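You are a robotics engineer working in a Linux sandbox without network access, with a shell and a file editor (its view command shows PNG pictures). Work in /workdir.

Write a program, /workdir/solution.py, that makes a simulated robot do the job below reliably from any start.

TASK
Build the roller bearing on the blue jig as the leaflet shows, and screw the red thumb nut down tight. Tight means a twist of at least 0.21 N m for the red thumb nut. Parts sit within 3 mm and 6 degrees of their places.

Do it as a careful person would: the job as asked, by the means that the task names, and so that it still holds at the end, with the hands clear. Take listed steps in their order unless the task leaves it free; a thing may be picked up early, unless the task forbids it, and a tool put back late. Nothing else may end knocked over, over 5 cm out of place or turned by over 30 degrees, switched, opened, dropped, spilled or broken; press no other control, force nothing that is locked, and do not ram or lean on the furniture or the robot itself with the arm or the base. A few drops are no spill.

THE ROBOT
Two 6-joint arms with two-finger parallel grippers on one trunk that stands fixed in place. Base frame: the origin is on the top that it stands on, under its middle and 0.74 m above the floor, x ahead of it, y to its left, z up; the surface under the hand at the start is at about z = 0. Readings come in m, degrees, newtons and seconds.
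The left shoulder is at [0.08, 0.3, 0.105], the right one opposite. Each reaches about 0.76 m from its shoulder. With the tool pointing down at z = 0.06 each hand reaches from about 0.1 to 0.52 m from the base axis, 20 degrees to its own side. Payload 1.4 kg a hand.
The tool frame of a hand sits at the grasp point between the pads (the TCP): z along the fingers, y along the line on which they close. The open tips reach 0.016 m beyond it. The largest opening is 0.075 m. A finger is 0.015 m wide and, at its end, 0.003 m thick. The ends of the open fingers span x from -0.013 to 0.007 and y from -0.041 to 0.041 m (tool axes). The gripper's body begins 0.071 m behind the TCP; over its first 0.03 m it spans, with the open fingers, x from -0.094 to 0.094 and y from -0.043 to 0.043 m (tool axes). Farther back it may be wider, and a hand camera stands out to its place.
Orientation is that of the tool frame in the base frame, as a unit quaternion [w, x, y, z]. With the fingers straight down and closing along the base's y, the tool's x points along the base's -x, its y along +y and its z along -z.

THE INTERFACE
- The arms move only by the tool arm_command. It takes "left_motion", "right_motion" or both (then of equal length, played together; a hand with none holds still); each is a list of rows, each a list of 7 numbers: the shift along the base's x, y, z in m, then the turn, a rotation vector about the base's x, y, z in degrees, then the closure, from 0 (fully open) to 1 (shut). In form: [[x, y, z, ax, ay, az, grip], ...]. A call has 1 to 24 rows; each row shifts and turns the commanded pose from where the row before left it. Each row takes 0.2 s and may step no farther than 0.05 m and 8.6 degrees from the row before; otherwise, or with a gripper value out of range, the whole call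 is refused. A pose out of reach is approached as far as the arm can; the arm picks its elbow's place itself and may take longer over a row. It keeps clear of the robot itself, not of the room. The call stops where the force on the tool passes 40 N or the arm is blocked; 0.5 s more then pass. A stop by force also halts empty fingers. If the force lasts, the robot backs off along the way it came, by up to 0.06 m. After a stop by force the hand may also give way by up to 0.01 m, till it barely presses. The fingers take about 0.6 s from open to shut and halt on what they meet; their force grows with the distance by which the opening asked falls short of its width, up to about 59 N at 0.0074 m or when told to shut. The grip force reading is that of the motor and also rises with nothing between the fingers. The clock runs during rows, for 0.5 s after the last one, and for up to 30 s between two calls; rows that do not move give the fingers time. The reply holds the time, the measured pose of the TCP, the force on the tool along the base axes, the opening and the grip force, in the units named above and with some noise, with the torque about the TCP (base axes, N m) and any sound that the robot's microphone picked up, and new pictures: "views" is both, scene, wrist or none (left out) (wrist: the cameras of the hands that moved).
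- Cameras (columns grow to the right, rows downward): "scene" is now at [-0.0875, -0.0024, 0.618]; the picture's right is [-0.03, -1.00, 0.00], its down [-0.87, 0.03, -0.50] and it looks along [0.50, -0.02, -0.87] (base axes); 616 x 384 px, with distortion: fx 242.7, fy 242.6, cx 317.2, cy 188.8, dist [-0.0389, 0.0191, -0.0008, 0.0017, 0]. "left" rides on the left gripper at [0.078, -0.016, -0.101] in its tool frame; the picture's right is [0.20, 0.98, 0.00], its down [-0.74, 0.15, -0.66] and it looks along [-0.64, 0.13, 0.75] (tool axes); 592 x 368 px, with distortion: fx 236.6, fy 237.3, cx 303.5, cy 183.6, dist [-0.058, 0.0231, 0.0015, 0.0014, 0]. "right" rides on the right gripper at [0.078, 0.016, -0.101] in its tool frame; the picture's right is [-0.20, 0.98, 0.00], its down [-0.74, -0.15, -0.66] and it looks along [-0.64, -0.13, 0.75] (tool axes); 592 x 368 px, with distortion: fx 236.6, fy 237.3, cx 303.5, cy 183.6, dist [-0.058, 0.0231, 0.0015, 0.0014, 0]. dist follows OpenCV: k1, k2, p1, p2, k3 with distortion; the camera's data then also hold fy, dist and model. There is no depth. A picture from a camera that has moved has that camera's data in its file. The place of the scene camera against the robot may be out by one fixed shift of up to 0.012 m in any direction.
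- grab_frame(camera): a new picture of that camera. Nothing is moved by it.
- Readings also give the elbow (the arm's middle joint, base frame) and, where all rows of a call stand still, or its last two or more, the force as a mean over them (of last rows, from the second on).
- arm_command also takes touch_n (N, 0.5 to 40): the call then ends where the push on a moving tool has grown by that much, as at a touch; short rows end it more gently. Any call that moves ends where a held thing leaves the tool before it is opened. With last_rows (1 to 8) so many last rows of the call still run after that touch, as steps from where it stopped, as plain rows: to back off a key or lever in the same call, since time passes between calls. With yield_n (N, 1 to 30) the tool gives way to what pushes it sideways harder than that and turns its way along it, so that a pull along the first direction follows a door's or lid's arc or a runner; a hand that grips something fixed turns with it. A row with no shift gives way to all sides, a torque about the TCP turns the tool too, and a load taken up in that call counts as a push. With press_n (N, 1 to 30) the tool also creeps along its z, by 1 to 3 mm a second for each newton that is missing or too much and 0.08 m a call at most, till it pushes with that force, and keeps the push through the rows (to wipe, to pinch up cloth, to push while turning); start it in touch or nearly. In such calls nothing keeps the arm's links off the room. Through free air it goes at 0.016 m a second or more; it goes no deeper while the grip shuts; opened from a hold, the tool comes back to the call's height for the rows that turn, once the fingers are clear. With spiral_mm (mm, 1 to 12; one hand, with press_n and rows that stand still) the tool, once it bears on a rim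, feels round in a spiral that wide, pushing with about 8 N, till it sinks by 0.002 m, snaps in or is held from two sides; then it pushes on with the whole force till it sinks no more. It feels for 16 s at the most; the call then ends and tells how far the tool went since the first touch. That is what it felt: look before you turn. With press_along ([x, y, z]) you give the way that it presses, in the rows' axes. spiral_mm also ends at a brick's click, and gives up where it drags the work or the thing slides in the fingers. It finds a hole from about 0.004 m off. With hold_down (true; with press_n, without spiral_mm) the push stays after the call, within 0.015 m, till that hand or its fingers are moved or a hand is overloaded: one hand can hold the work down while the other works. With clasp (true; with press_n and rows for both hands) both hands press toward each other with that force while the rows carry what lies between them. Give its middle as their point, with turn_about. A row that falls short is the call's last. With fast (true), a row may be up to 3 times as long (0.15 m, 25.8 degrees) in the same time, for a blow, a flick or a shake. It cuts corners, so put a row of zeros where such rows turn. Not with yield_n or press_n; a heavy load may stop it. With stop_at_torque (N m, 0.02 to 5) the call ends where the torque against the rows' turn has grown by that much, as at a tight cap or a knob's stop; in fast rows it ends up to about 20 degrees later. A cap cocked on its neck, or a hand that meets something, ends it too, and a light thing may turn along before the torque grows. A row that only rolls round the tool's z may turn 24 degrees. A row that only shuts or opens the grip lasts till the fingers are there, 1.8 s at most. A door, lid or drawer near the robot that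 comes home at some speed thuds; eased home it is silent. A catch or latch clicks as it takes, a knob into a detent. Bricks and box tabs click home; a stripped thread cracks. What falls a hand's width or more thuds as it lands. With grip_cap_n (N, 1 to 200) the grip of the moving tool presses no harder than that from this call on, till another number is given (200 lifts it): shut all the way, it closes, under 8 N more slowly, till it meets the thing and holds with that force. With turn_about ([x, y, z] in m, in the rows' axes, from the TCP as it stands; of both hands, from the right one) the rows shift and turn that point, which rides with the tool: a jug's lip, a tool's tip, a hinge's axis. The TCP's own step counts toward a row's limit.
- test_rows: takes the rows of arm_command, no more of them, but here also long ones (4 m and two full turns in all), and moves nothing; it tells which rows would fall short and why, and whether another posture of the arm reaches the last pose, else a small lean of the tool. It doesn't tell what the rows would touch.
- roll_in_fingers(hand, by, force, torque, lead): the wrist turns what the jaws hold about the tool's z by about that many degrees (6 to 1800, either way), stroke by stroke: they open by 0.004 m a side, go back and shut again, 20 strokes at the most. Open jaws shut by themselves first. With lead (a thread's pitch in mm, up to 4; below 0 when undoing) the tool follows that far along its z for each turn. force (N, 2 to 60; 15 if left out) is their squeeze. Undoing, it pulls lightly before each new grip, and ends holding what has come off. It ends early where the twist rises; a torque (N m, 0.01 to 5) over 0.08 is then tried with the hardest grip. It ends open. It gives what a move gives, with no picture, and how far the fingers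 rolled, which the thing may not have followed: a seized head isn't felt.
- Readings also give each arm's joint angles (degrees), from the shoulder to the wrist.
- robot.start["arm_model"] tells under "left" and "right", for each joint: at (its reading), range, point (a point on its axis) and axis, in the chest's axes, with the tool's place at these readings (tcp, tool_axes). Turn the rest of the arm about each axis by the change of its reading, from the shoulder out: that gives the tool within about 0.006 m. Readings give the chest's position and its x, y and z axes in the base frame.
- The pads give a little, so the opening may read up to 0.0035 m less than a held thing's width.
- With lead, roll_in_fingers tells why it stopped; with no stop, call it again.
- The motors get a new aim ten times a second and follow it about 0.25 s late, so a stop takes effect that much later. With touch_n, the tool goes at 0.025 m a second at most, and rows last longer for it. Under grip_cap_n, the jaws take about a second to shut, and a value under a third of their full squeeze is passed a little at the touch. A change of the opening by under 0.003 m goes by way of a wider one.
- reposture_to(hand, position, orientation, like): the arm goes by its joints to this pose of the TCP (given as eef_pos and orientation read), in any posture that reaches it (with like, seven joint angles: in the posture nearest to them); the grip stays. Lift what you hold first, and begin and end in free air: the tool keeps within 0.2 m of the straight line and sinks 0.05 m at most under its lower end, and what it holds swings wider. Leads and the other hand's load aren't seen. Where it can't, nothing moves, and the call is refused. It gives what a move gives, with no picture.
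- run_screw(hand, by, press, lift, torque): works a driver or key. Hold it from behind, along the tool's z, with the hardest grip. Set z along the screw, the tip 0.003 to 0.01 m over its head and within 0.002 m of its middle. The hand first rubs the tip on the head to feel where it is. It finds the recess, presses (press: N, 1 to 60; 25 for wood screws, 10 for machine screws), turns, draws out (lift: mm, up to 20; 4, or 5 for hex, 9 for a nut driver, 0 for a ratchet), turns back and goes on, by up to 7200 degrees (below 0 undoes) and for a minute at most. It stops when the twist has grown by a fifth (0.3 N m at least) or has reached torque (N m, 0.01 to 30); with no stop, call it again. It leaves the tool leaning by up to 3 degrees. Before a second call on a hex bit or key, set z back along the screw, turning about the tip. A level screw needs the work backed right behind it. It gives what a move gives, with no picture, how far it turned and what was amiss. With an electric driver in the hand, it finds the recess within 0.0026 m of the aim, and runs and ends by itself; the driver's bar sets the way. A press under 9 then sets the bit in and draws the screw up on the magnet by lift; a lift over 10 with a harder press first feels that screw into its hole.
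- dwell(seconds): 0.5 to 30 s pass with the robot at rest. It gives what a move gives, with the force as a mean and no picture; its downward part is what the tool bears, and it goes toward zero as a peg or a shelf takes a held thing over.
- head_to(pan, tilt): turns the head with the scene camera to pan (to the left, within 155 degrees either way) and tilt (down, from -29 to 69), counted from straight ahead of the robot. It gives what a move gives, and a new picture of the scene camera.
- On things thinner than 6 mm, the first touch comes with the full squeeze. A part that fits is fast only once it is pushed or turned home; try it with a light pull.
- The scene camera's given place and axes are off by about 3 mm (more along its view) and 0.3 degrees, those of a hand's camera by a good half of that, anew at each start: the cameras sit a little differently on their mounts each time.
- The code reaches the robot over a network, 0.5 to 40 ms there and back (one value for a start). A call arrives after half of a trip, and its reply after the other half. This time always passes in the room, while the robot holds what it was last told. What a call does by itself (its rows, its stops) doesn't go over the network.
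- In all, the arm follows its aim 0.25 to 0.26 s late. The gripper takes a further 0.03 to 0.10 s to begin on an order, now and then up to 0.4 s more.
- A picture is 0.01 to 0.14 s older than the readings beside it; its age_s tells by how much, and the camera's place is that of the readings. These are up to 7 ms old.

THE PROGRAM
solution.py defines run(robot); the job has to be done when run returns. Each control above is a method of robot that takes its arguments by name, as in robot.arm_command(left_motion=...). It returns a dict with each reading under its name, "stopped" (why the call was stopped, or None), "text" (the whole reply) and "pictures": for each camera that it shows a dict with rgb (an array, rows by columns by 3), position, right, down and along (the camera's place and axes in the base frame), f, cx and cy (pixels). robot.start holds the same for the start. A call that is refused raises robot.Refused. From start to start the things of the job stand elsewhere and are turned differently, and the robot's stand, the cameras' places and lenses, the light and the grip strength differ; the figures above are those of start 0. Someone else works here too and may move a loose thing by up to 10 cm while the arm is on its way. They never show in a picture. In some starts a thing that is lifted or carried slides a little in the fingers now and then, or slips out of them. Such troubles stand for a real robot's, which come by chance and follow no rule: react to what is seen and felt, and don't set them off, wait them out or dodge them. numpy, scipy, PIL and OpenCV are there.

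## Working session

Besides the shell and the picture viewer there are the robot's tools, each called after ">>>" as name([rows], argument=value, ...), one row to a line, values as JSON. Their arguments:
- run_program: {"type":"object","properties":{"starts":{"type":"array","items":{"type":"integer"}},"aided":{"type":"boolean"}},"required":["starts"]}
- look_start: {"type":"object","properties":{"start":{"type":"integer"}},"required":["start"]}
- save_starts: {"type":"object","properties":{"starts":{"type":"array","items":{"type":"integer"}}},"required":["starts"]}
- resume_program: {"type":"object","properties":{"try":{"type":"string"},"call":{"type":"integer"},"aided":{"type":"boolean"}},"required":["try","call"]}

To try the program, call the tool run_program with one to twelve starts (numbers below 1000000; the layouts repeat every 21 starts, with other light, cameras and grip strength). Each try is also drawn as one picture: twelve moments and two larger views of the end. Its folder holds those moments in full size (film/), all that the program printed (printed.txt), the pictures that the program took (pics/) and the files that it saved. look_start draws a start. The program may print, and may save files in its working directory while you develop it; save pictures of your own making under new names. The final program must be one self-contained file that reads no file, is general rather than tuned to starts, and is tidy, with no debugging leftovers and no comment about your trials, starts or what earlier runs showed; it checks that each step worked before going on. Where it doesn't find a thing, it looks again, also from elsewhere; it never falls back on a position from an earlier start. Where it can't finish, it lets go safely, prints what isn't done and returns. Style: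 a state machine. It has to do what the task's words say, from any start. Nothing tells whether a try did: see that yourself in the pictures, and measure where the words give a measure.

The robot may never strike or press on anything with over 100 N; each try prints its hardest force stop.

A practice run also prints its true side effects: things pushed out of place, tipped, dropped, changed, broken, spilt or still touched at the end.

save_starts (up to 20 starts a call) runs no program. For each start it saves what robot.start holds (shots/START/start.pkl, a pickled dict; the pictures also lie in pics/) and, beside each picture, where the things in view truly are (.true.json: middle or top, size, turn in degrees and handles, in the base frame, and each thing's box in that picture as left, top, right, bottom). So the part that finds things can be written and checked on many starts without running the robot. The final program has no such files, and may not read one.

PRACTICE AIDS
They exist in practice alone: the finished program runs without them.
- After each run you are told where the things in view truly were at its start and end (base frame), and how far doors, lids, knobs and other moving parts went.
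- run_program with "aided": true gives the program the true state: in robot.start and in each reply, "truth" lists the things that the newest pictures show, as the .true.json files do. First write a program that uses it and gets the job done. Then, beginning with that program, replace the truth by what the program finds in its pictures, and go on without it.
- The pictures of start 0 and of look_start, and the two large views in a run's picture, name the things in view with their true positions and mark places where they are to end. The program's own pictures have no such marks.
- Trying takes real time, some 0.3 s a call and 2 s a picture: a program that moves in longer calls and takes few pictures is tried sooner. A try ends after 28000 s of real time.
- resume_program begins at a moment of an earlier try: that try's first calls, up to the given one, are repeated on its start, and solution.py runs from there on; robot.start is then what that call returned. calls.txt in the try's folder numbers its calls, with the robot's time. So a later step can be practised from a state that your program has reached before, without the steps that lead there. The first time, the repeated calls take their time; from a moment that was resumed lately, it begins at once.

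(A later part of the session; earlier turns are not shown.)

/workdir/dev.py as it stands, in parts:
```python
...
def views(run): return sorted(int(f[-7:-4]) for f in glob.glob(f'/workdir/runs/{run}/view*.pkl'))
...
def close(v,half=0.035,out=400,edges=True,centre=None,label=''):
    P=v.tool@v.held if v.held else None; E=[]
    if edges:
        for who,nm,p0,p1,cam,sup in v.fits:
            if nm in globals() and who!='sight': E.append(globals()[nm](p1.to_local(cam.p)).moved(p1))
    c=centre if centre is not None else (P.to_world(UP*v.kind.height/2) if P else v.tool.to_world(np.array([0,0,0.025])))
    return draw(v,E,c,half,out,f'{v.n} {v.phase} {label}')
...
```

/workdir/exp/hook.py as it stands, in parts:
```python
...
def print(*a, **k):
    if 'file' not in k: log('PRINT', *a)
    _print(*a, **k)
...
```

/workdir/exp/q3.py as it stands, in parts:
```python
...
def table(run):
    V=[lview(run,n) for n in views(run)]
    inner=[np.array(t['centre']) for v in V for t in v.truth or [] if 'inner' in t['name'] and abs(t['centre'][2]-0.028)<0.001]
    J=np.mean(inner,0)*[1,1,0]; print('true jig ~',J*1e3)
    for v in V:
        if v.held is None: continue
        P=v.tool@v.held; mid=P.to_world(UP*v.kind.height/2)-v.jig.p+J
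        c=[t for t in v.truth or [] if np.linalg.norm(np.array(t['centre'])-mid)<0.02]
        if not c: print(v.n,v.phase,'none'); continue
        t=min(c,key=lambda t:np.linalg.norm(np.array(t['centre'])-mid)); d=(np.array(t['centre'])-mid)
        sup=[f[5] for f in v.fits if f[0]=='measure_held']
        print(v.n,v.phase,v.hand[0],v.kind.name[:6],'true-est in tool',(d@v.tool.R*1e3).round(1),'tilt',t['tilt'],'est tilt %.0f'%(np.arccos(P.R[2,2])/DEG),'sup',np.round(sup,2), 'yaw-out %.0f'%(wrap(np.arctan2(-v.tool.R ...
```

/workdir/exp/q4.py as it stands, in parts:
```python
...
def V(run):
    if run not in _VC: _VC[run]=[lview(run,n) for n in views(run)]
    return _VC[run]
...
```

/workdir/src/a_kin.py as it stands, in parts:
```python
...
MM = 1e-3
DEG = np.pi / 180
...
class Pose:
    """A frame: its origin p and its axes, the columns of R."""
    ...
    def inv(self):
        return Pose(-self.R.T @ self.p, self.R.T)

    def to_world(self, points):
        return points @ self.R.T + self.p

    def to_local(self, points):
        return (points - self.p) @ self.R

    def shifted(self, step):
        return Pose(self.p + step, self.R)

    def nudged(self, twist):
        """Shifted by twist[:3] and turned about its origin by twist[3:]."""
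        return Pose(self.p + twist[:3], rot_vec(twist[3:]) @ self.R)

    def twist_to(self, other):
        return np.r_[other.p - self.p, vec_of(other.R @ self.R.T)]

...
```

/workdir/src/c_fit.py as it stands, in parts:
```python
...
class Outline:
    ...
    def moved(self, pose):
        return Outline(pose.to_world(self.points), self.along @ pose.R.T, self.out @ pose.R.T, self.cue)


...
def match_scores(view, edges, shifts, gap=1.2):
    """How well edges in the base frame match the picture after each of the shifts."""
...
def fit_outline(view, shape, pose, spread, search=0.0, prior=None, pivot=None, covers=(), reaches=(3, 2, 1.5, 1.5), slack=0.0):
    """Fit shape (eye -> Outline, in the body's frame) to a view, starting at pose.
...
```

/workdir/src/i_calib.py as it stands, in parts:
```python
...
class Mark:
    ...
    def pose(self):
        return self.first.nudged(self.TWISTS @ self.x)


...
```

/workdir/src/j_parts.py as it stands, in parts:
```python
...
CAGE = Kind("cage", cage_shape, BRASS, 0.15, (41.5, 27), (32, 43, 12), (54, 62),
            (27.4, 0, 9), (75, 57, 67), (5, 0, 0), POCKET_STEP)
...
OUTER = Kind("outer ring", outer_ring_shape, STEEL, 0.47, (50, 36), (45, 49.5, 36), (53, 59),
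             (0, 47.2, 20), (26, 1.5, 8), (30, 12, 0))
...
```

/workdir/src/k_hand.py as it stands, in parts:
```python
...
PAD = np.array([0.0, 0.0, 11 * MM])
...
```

```bash
cd /workdir; cat > exp/q5.py <<'E'
exec(open('/workdir/exp/q4.py').read())
def measure(v,pose,doubt,**k):
    tool=v.tool; spread = np.kron(np.eye(2), tool.R) * doubt * np.repeat([MM, DEG], 3)
    return fit_outline(v, v.kind.close, pose, spread, pivot=tool.to_world(PAD),**k)
def wide(v,pose):
    tool=v.tool; pad=Pose(tool.to_world(PAD)); tries=[]
    shifts=np.outer(np.arange(-2,11.1,1)*MM,tool.R[:,2])
    for tilt in np.arange(-16,17,2)*DEG:
        p=pad.nudged(np.r_[0,0,0,tool.R[:,1]*tilt])@pad.inv()@pose
        e=v.kind.close(p.to_local(v.pose.p)).moved(p)
        s=match_scores(v,e,shifts); tries.append((s.max()-0.1*abs(tilt),p.shifted(shifts[s.argmax()])))
    p=max(tries,key=lambda t:t[0])[1]
    return measure(v,p,[1,0.5,1,2 if v.kind is OUTER else 0.3,2,0.3])
def test(run):
    for v in V(run):
        F=[f for f in v.fits if f[0]=='measure_held']
        if not F or v.held is None: continue
        p0=F[0][2]; f=measure(v,p0,[0.5, 0.5, 0.3, 2 if v.kind is OUTER else 0.2, 1 if v.kind is CAGE else 0.3, 0.2]); w=wide(v,p0)
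        d=p0.twist_to(w.pose)
        if f.support<0.8 or w.support>f.support+0.05: print(run,v.n,v.kind.name,'tight %.2f (%d) wide %.2f (%d)'%(f.support,f.count,w.support,w.count),(d[:3]@v.tool.R*1e3).round(1),(d[3:]@v.tool.R/DEG).round(1))
E
python3 - <<'E'
exec(open('/workdir/exp/q5.py').read())
for r in sorted(glob.glob('runs/0[12]*_start*')):
    r=r[5:]
    if r>='012' and views(r):
        try: test(r)
        except Exception as e: print(r,'ERR',repr(e)[:80])
E
```

```text
013_start1 18 inner ring tight 0.57 (49) wide 0.44 (38) [ 0.3 -0.7 -1.1] [ 0.  -0.4  0. ]
013_start1 19 inner ring tight 0.57 (49) wide 0.57 (49) [ 0.2 -0.5 -0.5] [0.  0.4 0. ]
013_start1 35 cage tight 0.77 (182) wide 0.79 (184) [-0.1  0.   0.2] [-0.2 -0.1 -0.2]
013_start9 18 inner ring tight 0.77 (68) wide 0.62 (53) [ 0.3 -0.2 -1.4] [-0.2 -1.  -0. ]
013_start9 19 inner ring tight 0.72 (63) wide 0.56 (49) [ 0.4 -0.1 -1.3] [-0.2 -0.2 -0. ]
013_start9 41 cage tight 0.80 (187) wide 0.80 (189) [-0.1  0.1 -0. ] [-0.3 -0.4 -0. ]
016_start1 258 outer ring tight 0.77 (71) wide 0.76 (70) [-0.3 -0.2  0.6] [ 0.5 -0.   0. ]
016_start1 259 outer ring tight 0.75 (69) wide 0.76 (70) [-0.  -0.2 -0.2] [ 0.1 -0.1  0. ]
016_start1 268 outer ring tight 0.77 (71) wide 0.74 (68) [-0.1 -0.4 -0.8] [ 0.3 -0.4  0. ]
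016_start1 273 outer ring tight 0.79 (73) wide 0.79 (73) [ 0.1 -0.1  0. ] [ 0.1  0.2 -0. ]
016_start1 279 outer ring tight 0.77 (71) wide 0.75 (69) [ 0.  -0.2 -0.3] [ 0.1 -0.   0. ]
016_start1 283 outer ring tight 0.77 (71) wide 0.75 (69) [-0.  -0.3 -0.3] [ 0.2 -0.1  0. ]
017_start1 274 clamp disc tight 0.67 (33) wide 0.67 (33) [-0.  -0.  -0.2] [-0.1  0.6 -0. ]
017_start1 275 clamp disc tight 0.65 (32) wide 0.65 (32) [-0.  -0.  -0.3] [-0.   0.7 -0. ]
018_start1 298 thumb nut tight 0.71 (32) wide 0.91 (41) [ 0.8 -0.5 -2.2] [ 0.  -0.9  0. ]
018_start1 299 thumb nut tight 0.82 (37) wide 0.91 (41) [ 0.9 -0.2 -1.3] [ 0.  -0.5  0. ]
020_start1 302 thumb nut tight 0.69 (31) wide 0.80 (36) [ 0.5 -0.1 -1.1] [ 0.1 -1.7  0. ]
020_start1 315 thumb nut tight 0.56 (25) wide 0.67 (30) [ 0.8 -0.4 -1. ] [-0.  -0.9 -0. ]
020_start1 316 thumb nut tight 0.58 (26) wide 0.62 (28) [ 0.7 -0.4 -0.7] [-0.  -1.9 -0. ]
024_start1 307 thumb nut tight 0.78 (35) wide 0.82 (37) [ 0.5 -0.  -1.1] [ 0.1 -1.   0. ]
024_start1 308 thumb nut tight 0.78 (35) wide 0.96 (43) [ 0.9 -0.  -1.2] [ 0.1 -0.5  0. ]
027_start105 18 inner ring tight 0.61 (54) wide 0.57 (50) [ 0.6  0.1 -0.6] [ 0.1 -0.2 -0. ]
027_start105 19 inner ring tight 0.72 (63) wide 0.71 (62) [ 0.8  0.  -0.6] [-0.   0.7 -0. ]
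027_start105 43 roller tight 0.33 (9) wide 0.89 (31) [3.1 0.  5.9] [ 0.1  8.7 -0. ]
027_start105 47 roller tight 0.22 (6) wide 0.83 (29) [ 5.  -0.4  5.5] [ 0.1 16.1 -0. ]
027_start105 124 roller tight 0.81 (21) wide 0.96 (24) [ 0.8  0.8 -2.2] [-0.1  1.9 -0. ]
027_start105 153 roller tight 0.75 (21) wide 0.78 (21) [ 1.8 -0.   0.3] [-0.1  6.   0. ]
027_start105 159 roller tight 0.59 (16) wide 0.77 (23) [ 5.6  0.1 -2.9] [-0.  15.8  0. ]
027_start105 161 roller tight 0.52 (14) wide 0.69 (20) [ 4.3 -0.1 -1.9] [-0.1 12.4  0. ]
027_start105 290 roller tight 0.92 (24) wide 1.00 (27) [ 0.4 -0.1 -0.3] [ 0.1  1.5 -0. ]
027_start105 344 roller tight 0.46 (13) wide 0.66 (25) [ 5.9 -0.3  4.9] [ 0.2 17.  -0. ]
027_start105 353 roller tight 0.32 (9) wide 0.51 (19) [ 5.7 -0.1  5.5] [ 0.1 17.7 -0. ]
027_start105 363 roller tight 0.39 (11) wide 0.66 (25) [ 5.8 -0.4  5.5] [ 0.1 17.5 -0. ]
027_start105 373 roller tight 0.38 (10) wide 0.55 (21) [6.2 0.2 4.6] [ 0.  18.7 -0. ]
027_start105 380 roller tight 0.34 (10) wide 0.53 (20) [6.4 0.2 4.1] [ 0.1 17.8 -0. ]
027_start109 19 inner ring tight 0.70 (61) wide 0.76 (66) [-0.4 -0.1  0.1] [-0.  -1.5  0. ]
027_start109 25 inner ring tight 0.78 (69) wide 0.78 (69) [-0.  -0.1  0. ] [ 0.1 -0.2  0. ]
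027_start109 165 roller tight 0.69 (20) wide 0.66 (19) [ 0.  -0.2 -0.3] [ 0.  -0.7 -0. ]
027_start109 195 roller tight 0.76 (19) wide 0.62 (26) [ 2.5 -0.1 13.4] [0.  7.7 0. ]
027_start109 222 roller tight 0.93 (27) wide 1.00 (29) [-0.6 -0.1  1.3] [ 0.1 -1.7  0. ]
027_start109 264 roller tight 0.90 (26) wide 1.00 (29) [-0.5  0.1  1. ] [-0.  -2.1  0. ]
027_start109 272 roller tight 0.68 (19) wide 0.82 (23) [ 1.9  0.5 -1.1] [-0.1  2.9  0. ]
028_start109 101 roller tight 0.88 (21) wide 0.96 (23) [0.2 0.2 0.1] [ 0.   1.3 -0. ]
```

```bash
cd /workdir; ls; wc -l src/*.py; cat build.py; cat exp/hook.py
```

```text
bak
build.py
callno.py
dev.py
ed.py
exp
mont.py
pics
runs
shots
solution.py
src
start0
tr.sh
v
   201 src/a_kin.py
    76 src/b_view.py
   167 src/c_fit.py
   211 src/d_shapes.py
   107 src/e_survey.py
    40 src/f_body.py
   104 src/g_space.py
   139 src/h_arm.py
   130 src/i_calib.py
   118 src/j_parts.py
   144 src/k_hand.py
   148 src/l_bench.py
   260 src/m_plan.py
   408 src/n_job.py
  2253 total
"""python3 build.py [final] [resume=runs/x/jobN.pkl] [state=name] [stop=expr] [extra=file]"""
import sys,glob,re
o=dict(a.split('=',1) if '=' in a else (a,1) for a in sys.argv[1:])
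s=''.join(open(f).read() for f in sorted(glob.glob('/workdir/src/*.py')))
if 'final' not in o:
    job=s[s.index("# ---- states"):]; states=[n for n in re.findall(r"    def (\w+)\(self\):",job) if re.search(r"self\.%s\b(?![(.])"%n,s[s.index("class Job"):]) or n=="begin"]; states=[n for n in states if n not in ('entry',)]
    if 'extra' in o: s+=open(o['extra']).read()
    s+=f"\nSTATES={states!r}\nSAVE=('choose','carry','line_up','insert','screw','recover','grasp','set_down','release')\nRESUME={('/workdir/'+o['resume']) if 'resume' in o else None!r}\nRESUME_STATE={o.get('state')!r}\nSTOP={'lambda job,name: '+o['stop'] if 'stop' in o else None}\n"+open('/workdir/exp/hook.py').read()
    print(states)
compile(s,'solution.py','exec'); open('/workdir/solution.py','w').write(s); print(len(s.splitlines()),'lines')


# ======================= development hook (not part of the final program) =======================
import io, os, pickle, sys, time, traceback
np.set_printoptions(precision=2, suppress=True, linewidth=200)
_G = globals()
_LOG = open('trace.txt', 'w')
_S = {'calls': 0, 'robot': None, 'job': None, 'views': 0, 'reply': None, 'fits': [], 'state': ''}
def log(*a):
    r = _S['reply']; print(f"[{_S['calls']:3d} {r['time_s'] if r else 0:6.1f}]", *a, file=_LOG, flush=True)
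class _Pk(pickle.Pickler):
    def persistent_id(self, o):
        if o is _S['robot']: return 'robot'
        if isinstance(o, (type, type(log), Kind)):
            for k, v in _G.items():
                if v is o and getattr(o, '__module__', __name__) == __name__: return k
        if isinstance(o, dict) and 'pictures' in o and o is not _S['reply']: return ('small', {k: v for k, v in o.items() if k not in ('pictures', 'truth', 'text')})
class _Up(pickle.Unpickler):
    def persistent_load(self, k): return _S['robot'] if k == 'robot' else k[1] if isinstance(k, tuple) else _G[k]
class _Robot:
    def __init__(self, r): self._r = r; self.start = r.start; self.Refused = r.Refused
    def __getattr__(self, name):
        f = getattr(self._r, name)
        def call(*a, **k):
            t = time.time(); r = f(*a, **k); _S['calls'] += 1
            if 'time_s' in r: _S['reply'] = r
            h = k.get('hand') or ('left' if 'left_motion' in k else 'right' if 'right_motion' in k else None)
            if h and h + '_eef_pos' in r:
                log('   ', name, h, len(k.get(h + '_motion', [])), 'p', np.array(r[h + '_eef_pos']) * 1e3, 'w %.1f' % (r[h + '_gripper_width'] * 1e3), 'F', r[h + '_ft_force'], 'T', r[h + '_ft_torque'][2],
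                    *(['STOP', r['stopped']] if r.get('stopped') else []), *[(x, r[x]) for x in r if 'sound' in x or 'heard' in x], '%.1fs' % (time.time() - t))
            else: log('   ', name, k)
            return r
        return call
def _wrap(cls, name, after=None, before=None):
    f = getattr(cls, name) if cls else _G[name]
    def g(*a, **k):
        b = before(*a, **k) if before else None
        r = f(*a, **k)
        if after: after(r, b, *a, **k)
        return r
    g.__name__ = name
    setattr(cls, name, g) if cls else _G.__setitem__(name, g)
def _fit(r, b, view, shape, pose, *a, **k):
    who = sys._getframe(2).f_code.co_name
    if who == 'check_mount' and _S['calls']: return
    if who in ('fit_part', 'find_slab', 'find_leaflet') and not (who == 'fit_part' and sys._getframe(3).f_code.co_name == 'refresh' and _S['job'].move and flat_distance(pose.p, _S['job'].move.part.pose.p) < 0.005): return
    d = pose.twist_to(r.pose); nm = getattr(shape, '__name__', 'cage_shape')
    if r.count or who != 'sight': log('      fit', who, nm, 'sup %.2f n %d' % (r.support, r.count), 'd', d[:3] * 1e3, d[3:] / DEG)
    view.__dict__.setdefault('fits', []).append((who, nm, pose, r.pose, view.pose, r.support))
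def _flush():
    for n, view, extra in _S['fits']:
        with open(f'view{n:03d}.pkl', 'wb') as f:
            d = {k: v for k, v in view.__dict__.items() if k not in ('raw', 'rgb', 'hidden')}
            d['raw8'] = cv2.imencode('.png', (view.raw * 255).round().astype(np.uint8))[1]; d['hid8'] = cv2.imencode('.png', view.hidden)[1]
            d['gain'] = view.rgb.sum((0, 1)) / view.raw.sum((0, 1)); d.update(extra); _Pk(f).dump(d)
    _S['fits'] = []
def _look(view, b, job, *a, **k):
    h = job.hand; n = _S['calls']; _flush()
    _S['fits'].append((n, view, dict(hand=h.name, state=h.arm.state, tool=h.tool, held=h.held, kind=h.part and h.part.kind, jig=job.bench.jig, opening=h.arm.opening, phase=_S['state'],
                                     built=[(p.kind, p.pose) for p in job.bench.built], truth=_S['reply'].get('truth'))))
    m = h.eye.tool(*h.arm.state).twist_to(h.tool); log('      look bias', m[:3] * 1e3, m[3:] / DEG)
def _swung(r, b, hand, point, goal):
    log('      swung', r[[1, 3, 4]] / DEG, 'part-goal', (point - goal) * 1e3, *(['tilt', hand.part_pose.R[:2, 2] / DEG] if hand.part else []), 'q', hand.arm.q / DEG)
def _follow(r, b, arm, legs, *a, **k):
    with open('follow.pkl', 'ab') as f: pickle.dump((_S['state'], arm.name, r, arm.q, arm.load, arm.learnt, k.get('settle', a[1] if len(a) > 1 else 1), legs[-1][1], arm.lead(*r)), f)
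    log('      miss', (arm.links - legs[-1][0]) / DEG, 'mm', (forward(arm.name, arm.links).p - forward(arm.name, legs[-1][0]).p) * 1e3)
def _trim(r, b, arm, links, tol): log('      trim miss', ((arm.links - links) / DEG)[[1, 3, 4]])
def _move(m, b, *a):
    log('   move', m and (m.hand.name, m.part.kind.name, m.part.pose.p * 1e3, 'pitch %.0f' % (np.arcsin(m.grip.R[0, 2]) / DEG), 'cost %.2f' % m.cost, 'q', m.pick.above / DEG, 'direct', m.direct), 'cpu %.1f' % (time.process_time() - b))
def _hold(r, b, hand, part, held):
    if part: log('      held', held.p * 1e3, held.R[:, 2] / DEG, 'vs plan', (held @ _S['job'].move.grip).p * 1e3)
_wrap(None, 'fit_outline', _fit); _wrap(Job, 'look', _look); _wrap(Hand, 'swung', _swung); _wrap(Arm, 'follow', _follow); _wrap(Arm, 'trim', _trim)
_wrap(Planner, 'next_move', _move, lambda *a: time.process_time()); _wrap(Hand, 'hold', _hold)
def _state(name):
    f = getattr(Job, name)
    def g(self):
        _flush(); _S['state'] = name; b = self.bench
        log('==', name, len(b.built) if b else '', *([[(p.kind.name[:3], *(p.pose.p[:2] * 1e3).round().astype(int).tolist()) for p in b.loose]] if b and _S.get('last') == 'survey' else []))
        if name == 'choose' and b.built: log('   built', [(p.kind.name[:3], p.pose.p[:2] * 1e3, round(p.pose.yaw / DEG, 1)) for p in b.built[:2]], 'jig', b.jig.p * 1e3, round(b.jig.yaw / DEG, 1))
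        _S['last'] = name
        if name in SAVE:
            with open(f"job{_S['calls']:03d}.pkl", 'wb') as fh: _Pk(fh).dump((self, name, _S['calls']))
        if STOP and STOP(self, name): log('hook stop'); return None
        return f(self)
    g.__name__ = name; setattr(Job, name, g)
_src = open(__file__).read() if '__file__' in _G else ''
for _n in STATES: _state(_n)
_print = print
def print(*a, **k):
    if 'file' not in k: log('PRINT', *a)
    _print(*a, **k)
def run(robot):
    _S['robot'] = robot = _Robot(robot); _S['reply'] = robot.start
    try:
        if RESUME:
            job, name, _S['calls'] = _Up(open(RESUME, 'rb')).load()
            if 'PATCH' in _G: PATCH(job)
            name = RESUME_STATE or name
        else: job, name = Job(robot), 'begin'
        _S['job'] = job; job.run(getattr(job, name))
    except Exception:
        log(traceback.format_exc()); _print(traceback.format_exc()[-900:])
    _flush(); log('end'); _print('calls', _S['calls'], 'built', len(_S['job'].bench.built))
```

```bash
cd /workdir; cat src/n_job.py
```

```text
# --------------------------------------------------------------------------
# The job
# --------------------------------------------------------------------------

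HOVER = 7 * MM
SURVEY_PANS = (0, 45, -45)
NOWHERE = Pose((10.0, 0.0, 0.0))
SNUG, TIGHT = 0.25, 0.45   # N m as read, the wrist's friction included
NUT_GRIP_LEVEL, NUT_TURN_LEVEL = NUT.seat + 3 * MM, NUT.seat - 1 * MM
FREE_TURNS = 4   # the nut needs more than that to get from the stud's tip to the disc
MOST_SETBACKS, MOST_MOVES, MOST_TRIES, MOST_TURNS = 6, 20, 3, 12


class Step:
    """What has been tried for the part that comes next."""

    def __init__(self):
        self.setbacks = self.moves = self.searches = self.tries = 0
        self.missed = []
        self.turned, self.stroke, self.grip = 0.0, None, None


class Job:
    """The state machine: each state is a method that returns the next one."""

    def __init__(self, robot):
        self.robot = robot
        self.hands = [Hand(robot, name) for name in SIDE]
        self.hand = self.bench = self.planner = self.move = self.stand = None
        self.calibrated, self.step = [], Step()

    def run(self, state):
        while state:
            try:
                state = state()
            except (Setback, self.robot.Refused) as setback:
                print("Setback:", setback)
                self.step.setbacks += 1
                state = self.recover if self.step.setbacks <= MOST_SETBACKS else self.give_up

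    # ---- looking and travelling ------------------------------------------

    def scene(self, reply):
        view = View(reply["pictures"]["scene"])
        colour = view.bench_colour()
        view.balance(BENCH_GREEN if colour is None else colour)
        hide_stand(view)
        for hand in self.hands:
            hide_arm(view, hand.name, hand.arm.q, hand.arm.opening)
        return view

    def look(self, rough=False):
        """The working hand's last picture, with its camera's pose checked against the jig."""
        hand = self.hand
        if hand.part and not hand.grips(hand.part.kind):
            raise Setback(f"the {hand.part.kind.name} slipped out")
        view, state = hand.view(), hand.arm.state
        covers = [(hand.eye.tool(*state) @ hand.held, hand.part.kind.tube)] if hand.part else []
        self.bench.sight(hand.eye, state, view, covers, rough)
        hand.bias = view.pose @ hand.eye.camera(state).inv()
        return view

    def way(self, hand, start, goal, opening=None, margin=0.012):
        """Legs from one posture to another, above the parts."""
        points = np.vstack([hand.points(), hand.points(opening)])
        way = find_way(self.planner.space(hand), hand.name, start, goal, points, margin)
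        if way is None:
            raise Setback(f"no free way for the {hand.name} arm")
        return [(q, BRISK) for q in way]

    def travel(self, hand, goal, opening=None, settle=2, margin=0.012):
        """Go to a posture, and take a picture there unless the arm is not to settle."""
        hand.bias = Pose()
        hand.arm.follow(self.way(hand, hand.arm.links, goal, opening, margin), opening, settle, look=settle > 0)

    def park(self, hand):
        if np.abs(hand.arm.q - park_posture(hand.name)).max() > 5 * DEG:
            self.travel(hand, park_posture(hand.name), FULL_OPENING, settle=0)

    def use(self, hand):
        """Make hand the working one; at its first use its arm is calibrated."""
        self.park(self.planner.other(hand))
        self.hand = hand
        if hand not in self.calibrated:
            for q in self.planner.sighting_postures(hand, 6):
                self.travel(hand, q, FULL_OPENING, settle=3, margin=0.025)
                hand.check_mount()
                self.look(rough=True)
                self.bench.calibration.refine()
            self.calibrated.append(hand)
        return hand

    # ---- handling ----------------------------------------------------------

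    def lift_to(self, stand):
        """Legs that lift the held part from where it is and take it above a stand."""
        hand = self.hand
        over_jig = flat_distance(hand.part_pose.p, self.bench.jig.p) < OUTER.radius
        legs = hand.lift((OVER_STUD if over_jig else CARRY_LEVEL) - hand.part_pose.p[2])
        hand.bias = Pose()
        return legs + self.way(hand, legs[-1][0], stand.above)

    def let_go(self, level, opening, look=False):
        """Open the fingers and lift their tips to a level."""
        hand = self.hand
        hand.hold(None, None)
        hand.arm.follow(hand.lift(level - hand.tip_level), min(opening, FULL_OPENING), 1 + look, look, open_first=True)

    def put_down_here(self):
        hand = self.hand
        if hand.part:
            hand.arm.follow(hand.shaft(hand.tool, [0.0, -hand.part_pose.p[2]], SLOW), settle=2)

    def entry(self):
        """The pose at which the held part enters its place."""
        kind = self.hand.part.kind
        return Pose(self.bench.jig.to_world(self.bench.seat(kind) * [1, 1, 0] + UP * kind.entry), self.stand.pose.R)

    def hover(self, legs, level):
        """After legs, come from a level to just above the entry, from where the shoulder alone gets there."""
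        hand, entry = self.hand, self.entry()
        tool = entry @ hand.held.inv()
        down = hand.shaft(tool, [level - entry.p[2], HOVER + 6 * MM, 0.0])
        posture = down.pop()[0]
        posture[1] += HOVER / joint_twists(hand.name, posture, entry.p)[2, 1]
        hand.arm.learn(*hand.arm.follow(legs + down + [(posture, GENTLE)], settle=3, look=True))

    def watch(self):
        """Measure the part in the fingers and those on the jig in the last picture."""
        hand, kind = self.hand, self.hand.part.kind
        view = self.look()
        fit = hand.measure_held(view, hand.part_pose, [0.5, 0.5, 0.3, 2 if kind is OUTER else 0.2, 1 if kind is CAGE else 0.3, 0.2])
        if fit.support > 0.7:
            hand.held = hand.tool.inv() @ fit.pose
        self.bench.watch_built(view, [(hand.part_pose, kind.tube)])

    def around_nut(self, yaws, level):
        """Legs that turn the hand about the stud."""
        tools = [Pose(self.bench.jig.p + UP * level, rot_z(yaw)) @ self.step.grip for yaw in yaws]
        return [(q, BRISK) for q in map(self.hand.posture, tools) if q is not None]

    def nut_yaws(self):
        """The yaws of the stroke that lie behind the hand and those that lie ahead of it."""
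        stroke = self.step.stroke
        now = (self.hand.tool @ self.step.grip.inv()).yaw
        at = int(np.argmin(np.abs(wrap(np.array(stroke) - now))))
        return stroke[at::-1], stroke[at + 1:]

    def built_in(self, pose):
        self.bench.built.append(Part(self.bench.next_kind, pose))
        self.step = Step()
        return self.choose

    # ---- states ----------------------------------------------------------

    def begin(self):
        """Find the jig, the tray and the leaflet."""
        view = self.scene(self.robot.start)
        jig = find_jig(view)
        for pan in SURVEY_PANS:
            if jig is None:
                view = self.scene(self.robot.head_to(pan=pan / 2, tilt=52))
                jig = find_jig(view)
        if jig is None:
            print("Not done: nothing is built, as the blue jig was not found.")
            return None
        self.bench = Bench(jig, find_tray(view), find_leaflet(view, jig) or NOWHERE, [hand.eye for hand in self.hands])
        self.planner = Planner(self.bench, self.hands)
        for hand in self.hands:
            hand.check_mount()
        return self.survey

    def survey(self):
        """Find the loose parts with the head camera, the arms out of its way."""
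        bench = self.bench
        for hand in self.hands:
            self.park(hand)
        views = [self.scene(self.robot.head_to(pan=pan, tilt=62)) for pan in SURVEY_PANS]
        if not self.calibrated:
            bench.leaflet = find_leaflet(views[0], bench.jig) or bench.leaflet
            bench.sight(bench.head, views[0].told, views[0], rough=True)
            self.use(self.planner.builder)
            bench.leaflet = upright(bench.leaflet.shifted(bench.head.x[:3]))
        bench.loose = []
        for view in views:
            bench.sight(bench.head, view.told, view)
            bench.add(find_parts(view, bench.wanted(), (0.42, 0.0), (0.52, 0.8), bench.ground))
        return self.choose

    def scan(self):
        """Look for the next part from close by, with one hand's camera after the other."""
        kinds = ROLLERS if self.bench.next_kind is ROLLER else (self.bench.next_kind,)
        known = list(self.bench.loose)
        for hand in (self.planner.builder, self.planner.other(self.planner.builder)):
            self.use(hand)
            for q in self.planner.scanning_postures(hand):
                self.travel(hand, q, FULL_OPENING, margin=0.02)
                view = self.look()
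                self.bench.refresh(view, view.on_plane(view.middle[None], 0.0)[0], 0.2)
                if any(part.kind in kinds and part not in known for part in self.bench.loose):
                    return self.choose
        return self.choose

    def choose(self):
        step = self.step
        if self.bench.next_kind is None:
            return self.finish
        self.move = self.planner.next_move(self.hand, step.missed[1:] if step.searches < 2 else [])
        if self.move is None:
            step.searches += 1
            return self.give_up if step.searches > 4 else self.survey if step.searches % 2 else self.scan
        step.moves += 1
        return self.approach if step.moves <= MOST_MOVES else self.give_up

    def approach(self):
        """Go above the part, and see whether it is still there."""
        move, hand = self.move, self.use(self.move.hand)
        part, expected = move.part, move.part.pose.p
        self.travel(hand, move.pick.above, part.kind.widths[0])
        if part not in self.bench.refresh(self.look(), expected):
            self.bench.forget(part)
            return self.choose
        move.pick = self.planner.taking(hand, part, part.pose, move.grip, move.pick.pose)
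        return self.grasp if move.pick and flat_distance(expected, part.pose.p) < 0.015 else self.choose

    def grasp(self):
        move, hand = self.move, self.hand
        part, kind, tool = move.part, move.part.kind, move.pick.pose @ move.grip
        self.step.missed.append(part.pose.p)
        hand.arm.learn(*hand.arm.follow(hand.shaft(tool, [CARRY_LEVEL, 8 * MM, 0.0]), settle=2))
        if (hand.tool.p - tool.p)[2] > 6 * MM:
            raise Setback(f"the fingers did not get down beside the {kind.name}")
        hand.trim(hand.tool.to_world(PAD), tool.to_world(PAD), np.array([0.9, 1.3, 1.3]) * MM)
        hand.arm.set_opening(0.0, look=True)
        if not hand.grips(kind):
            raise Setback(f"the fingers missed the {kind.name}")
        self.step.missed.pop()
        self.bench.forget(part)
        view, across = self.look(), hand.tool.R[:, 1]
        pose = move.pick.pose.shifted(across * ((hand.tool.p - tool.p) @ across))
        fit = fit_outline(view, kind.close, pose, np.array([1.2 * MM, 1.2 * MM, 0.3 * MM, 0.003, 0.003, 0.03 if kind.turn else 1e-4]))
        hand.hold(part, hand.tool.inv() @ (fit.pose if fit.support > 0.5 else pose))
        return self.carry if move.direct else self.set_down

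    def set_down(self):
        """Leave the held part on a free place of the bench."""
        hand, part = self.hand, self.hand.part
        stand = self.planner.leaving(hand, part, hand.held.inv()) or self.planner.leaving(hand, part, self.move.grip)
        if stand is None:
            raise Setback(f"no place to leave the {part.kind.name}")
        hand.arm.follow(self.lift_to(stand), settle=2, look=True)
        self.bench.refresh(self.look(), stand.pose.p)
        if self.planner.free_room(part, stand.pose.p) < 8 * MM:
            raise Setback(f"the place for the {part.kind.name} is taken")
        tool = stand.pose @ hand.held.inv()
        hand.arm.follow(hand.shaft(tool, [CARRY_LEVEL, 6 * MM]) + hand.shaft(tool, [6 * MM, -2 * MM], SLOW), settle=2)
        part.pose, part.brought = upright(hand.part_pose @ Pose(UP * part.kind.height / 2)), True
        part.kind = ROLLER if part.kind is FALLEN else part.kind
        self.let_go(CARRY_LEVEL + part.kind.pinch[2], hand.arm.opening + 2 * LET_GO)
        self.bench.loose.append(part)
        return self.choose

    def carry(self):
        hand, kind = self.hand, self.hand.part.kind
        self.stand = self.planner.entering(hand, kind, hand.held.inv()) or self.planner.entering(hand, kind, self.move.grip)
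        if self.stand is None:
            raise Setback(f"the {kind.name} cannot be built in as it is held")
        legs = self.lift_to(self.stand)
        if kind is ROLLER:
            self.hover(legs + legs[-1:], OVER_STUD)
        else:
            hand.arm.follow(legs, settle=2, look=True)
            self.watch()
            self.hover([], hand.part_pose.p[2])
        return self.line_up

    def line_up(self):
        hand = self.hand
        for _ in range(3):
            self.watch()
            if hand.trim(hand.part_pose.p, self.entry().p, np.array([np.inf, 0.35, 0.3]) * MM) < 2.5 * MM:
                break
            hand.arm.send([hand.arm.aim], look=True)
        return self.insert

    def insert(self):
        """Lower the part gently; if it lands on a rim, lift it and line it up again."""
        hand, kind = self.hand, self.hand.part.kind
        entry = self.entry()
        tool = Pose(entry.p, hand.part_pose.R) @ hand.held.inv()
        depth = kind.entry - kind.release + (2 * MM if kind.release == kind.seat else 0)
        start = hand.arm.links + hand.swung(hand.part_pose.p, entry.p - UP * 2 * MM) * [0, 1, 0, 0, 0, 0]
        first = min(depth, 12 * MM)
        hand.arm.follow([(start, SLOW)] + hand.shaft(tool, [-2 * MM, -first], SLOW), settle=2)
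        if hand.part_pose.p[2] > entry.p[2] - 3.5 * MM:
            self.step.tries += 1
            if self.step.tries % (MOST_TRIES + 1) == 0:
                raise Setback(f"the {kind.name} did not go in")
            self.hover([], hand.part_pose.p[2])
            return self.line_up
        if depth > first:
            hand.arm.follow(hand.shaft(tool, [-first, -depth], 2 * SLOW), settle=2)
        if kind is not NUT:
            return self.release
        self.step.stroke, self.step.grip = self.planner.stroke(hand, self.move.grip), hand.held.inv()
        hand.hold(None, None)
        return self.screw

    def screw(self):
        """Turn the nut clockwise for one stroke, in shorter steps once it begins to bind."""
        arm, yaws, twists = self.hand.arm, self.nut_yaws()[1], [0.0]
        while yaws:
            count = 1 if twists[-1] > SNUG else 3 if self.step.turned > FREE_TURNS * 2 * np.pi else 16
            legs, yaws = self.around_nut(yaws[:count], NUT_TURN_LEVEL), yaws[count:]
            if legs:
                arm.follow(legs)
                twists.append(arm.reply[arm.name + "_ft_torque"][2])
                self.step.turned += len(legs) * STROKE_STEP
            if min(twists[-2:]) > TIGHT:
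                return self.release
        return self.regrip if self.step.turned < MOST_TURNS * 2 * np.pi else self.give_up

    def regrip(self):
        """Turn the open fingers back, and take the nut again."""
        hand, step = self.hand, self.step
        step.grip = self.move.grip
        hand.arm.follow(self.around_nut(self.nut_yaws()[0], NUT_GRIP_LEVEL), NUT.widths[0], settle=2, open_first=True)
        hand.arm.set_opening(0.0)
        if not hand.grips(NUT):
            step.stroke = None
            raise Setback("the thumb nut is not on the stud")
        return self.screw

    def release(self):
        self.let_go(OVER_STUD, self.hand.arm.opening + LET_GO * (3 if self.step.stroke else 1), look=True)
        return self.inspect

    def inspect(self):
        """See whether the part that left the fingers over the jig sits in its place."""
        view = self.look()
        self.bench.watch_built(view, [])
        pose = self.bench.seated(view, self.bench.next_kind)
        if pose:
            return self.built_in(pose)
        self.bench.refresh(view, self.bench.jig.p, 0.2)
        return self.press

    def press(self):
        """Push the part home with the shut fingertips; where they stop tells whether it is there."""
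        hand, kind = self.hand, self.bench.next_kind
        seat = self.bench.seat(kind)
        top, proud = kind.seat + kind.height, np.inf
        for turn in (15, 195, 105, 285) if kind.face[0] else (0, 0):
            point = seat + heading(turn * DEG) * (kind.radius - 2.5 * MM) * (kind.face[0] > 0) + UP * kind.height
            stand, grip = self.planner.touching(hand, self.bench.jig.to_world(point))
            self.travel(hand, stand.above, 0.0)
            self.look()
            tool = stand.pose @ grip
            hand.arm.follow(hand.shaft(tool, [hand.tip_level - top, 0.015]) + hand.shaft(tool, [0.015, -0.014], SLOW), settle=2)
            before, proud = proud, hand.tip_level - top
            hand.arm.follow(hand.lift(max(OVER_STUD, top + 0.015) - hand.tip_level))
            if proud < -2.5 * MM:
                self.step.stroke = None
                return self.choose
            if max(proud, before if kind.face[0] else 0.0) < 2.5 * MM:
                return self.built_in(Pose(seat))
        raise Setback(f"the {kind.name} stands proud of its place")

    def recover(self):
        """Get clear of the work; a part that is still held is put down, to be taken anew."""
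        hand = self.hand
        if hand is None:
            return self.survey
        if hand.part and hand.grips(hand.part.kind):
            return self.set_down
        if self.step.stroke and hand.tip_level < STUD[3]:
            return self.regrip
        lost, over_jig = hand.part, flat_distance(hand.tool.to_world(PAD), self.bench.jig.p) < OUTER.radius + 0.02
        opening = self.move.part.kind.widths[0] if self.move and not over_jig else hand.arm.opening + LET_GO
        self.let_go(OVER_STUD, opening, look=True)
        if lost and over_jig:
            return self.inspect
        self.bench.refresh(self.look(), hand.tool.p, 0.2)
        return self.choose

    def finish(self):
        for hand in self.hands:
            self.park(hand)
        print("The bearing is built and the thumb nut is tight.")

    def give_up(self):
        """Put down what is held, get the hands clear, and tell what is left to do."""
        hand = self.hand
        ways_out = [self.set_down] if hand and hand.part and hand.grips(hand.part.kind) else []
        ways_out += [self.put_down_here, lambda: self.let_go(OVER_STUD, hand.arm.opening + 2 * LET_GO)] if hand else []
        for action in ways_out + [lambda each=each: self.park(each) for each in self.hands]:
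            try:
                action()
            except (Setback, self.robot.Refused) as setback:
                print("Setback:", setback)
        print("Not done:", ", ".join(kind.name for kind in STEPS[len(self.bench.built):]))


def run(robot):
    job = Job(robot)
    job.run(job.begin)
```

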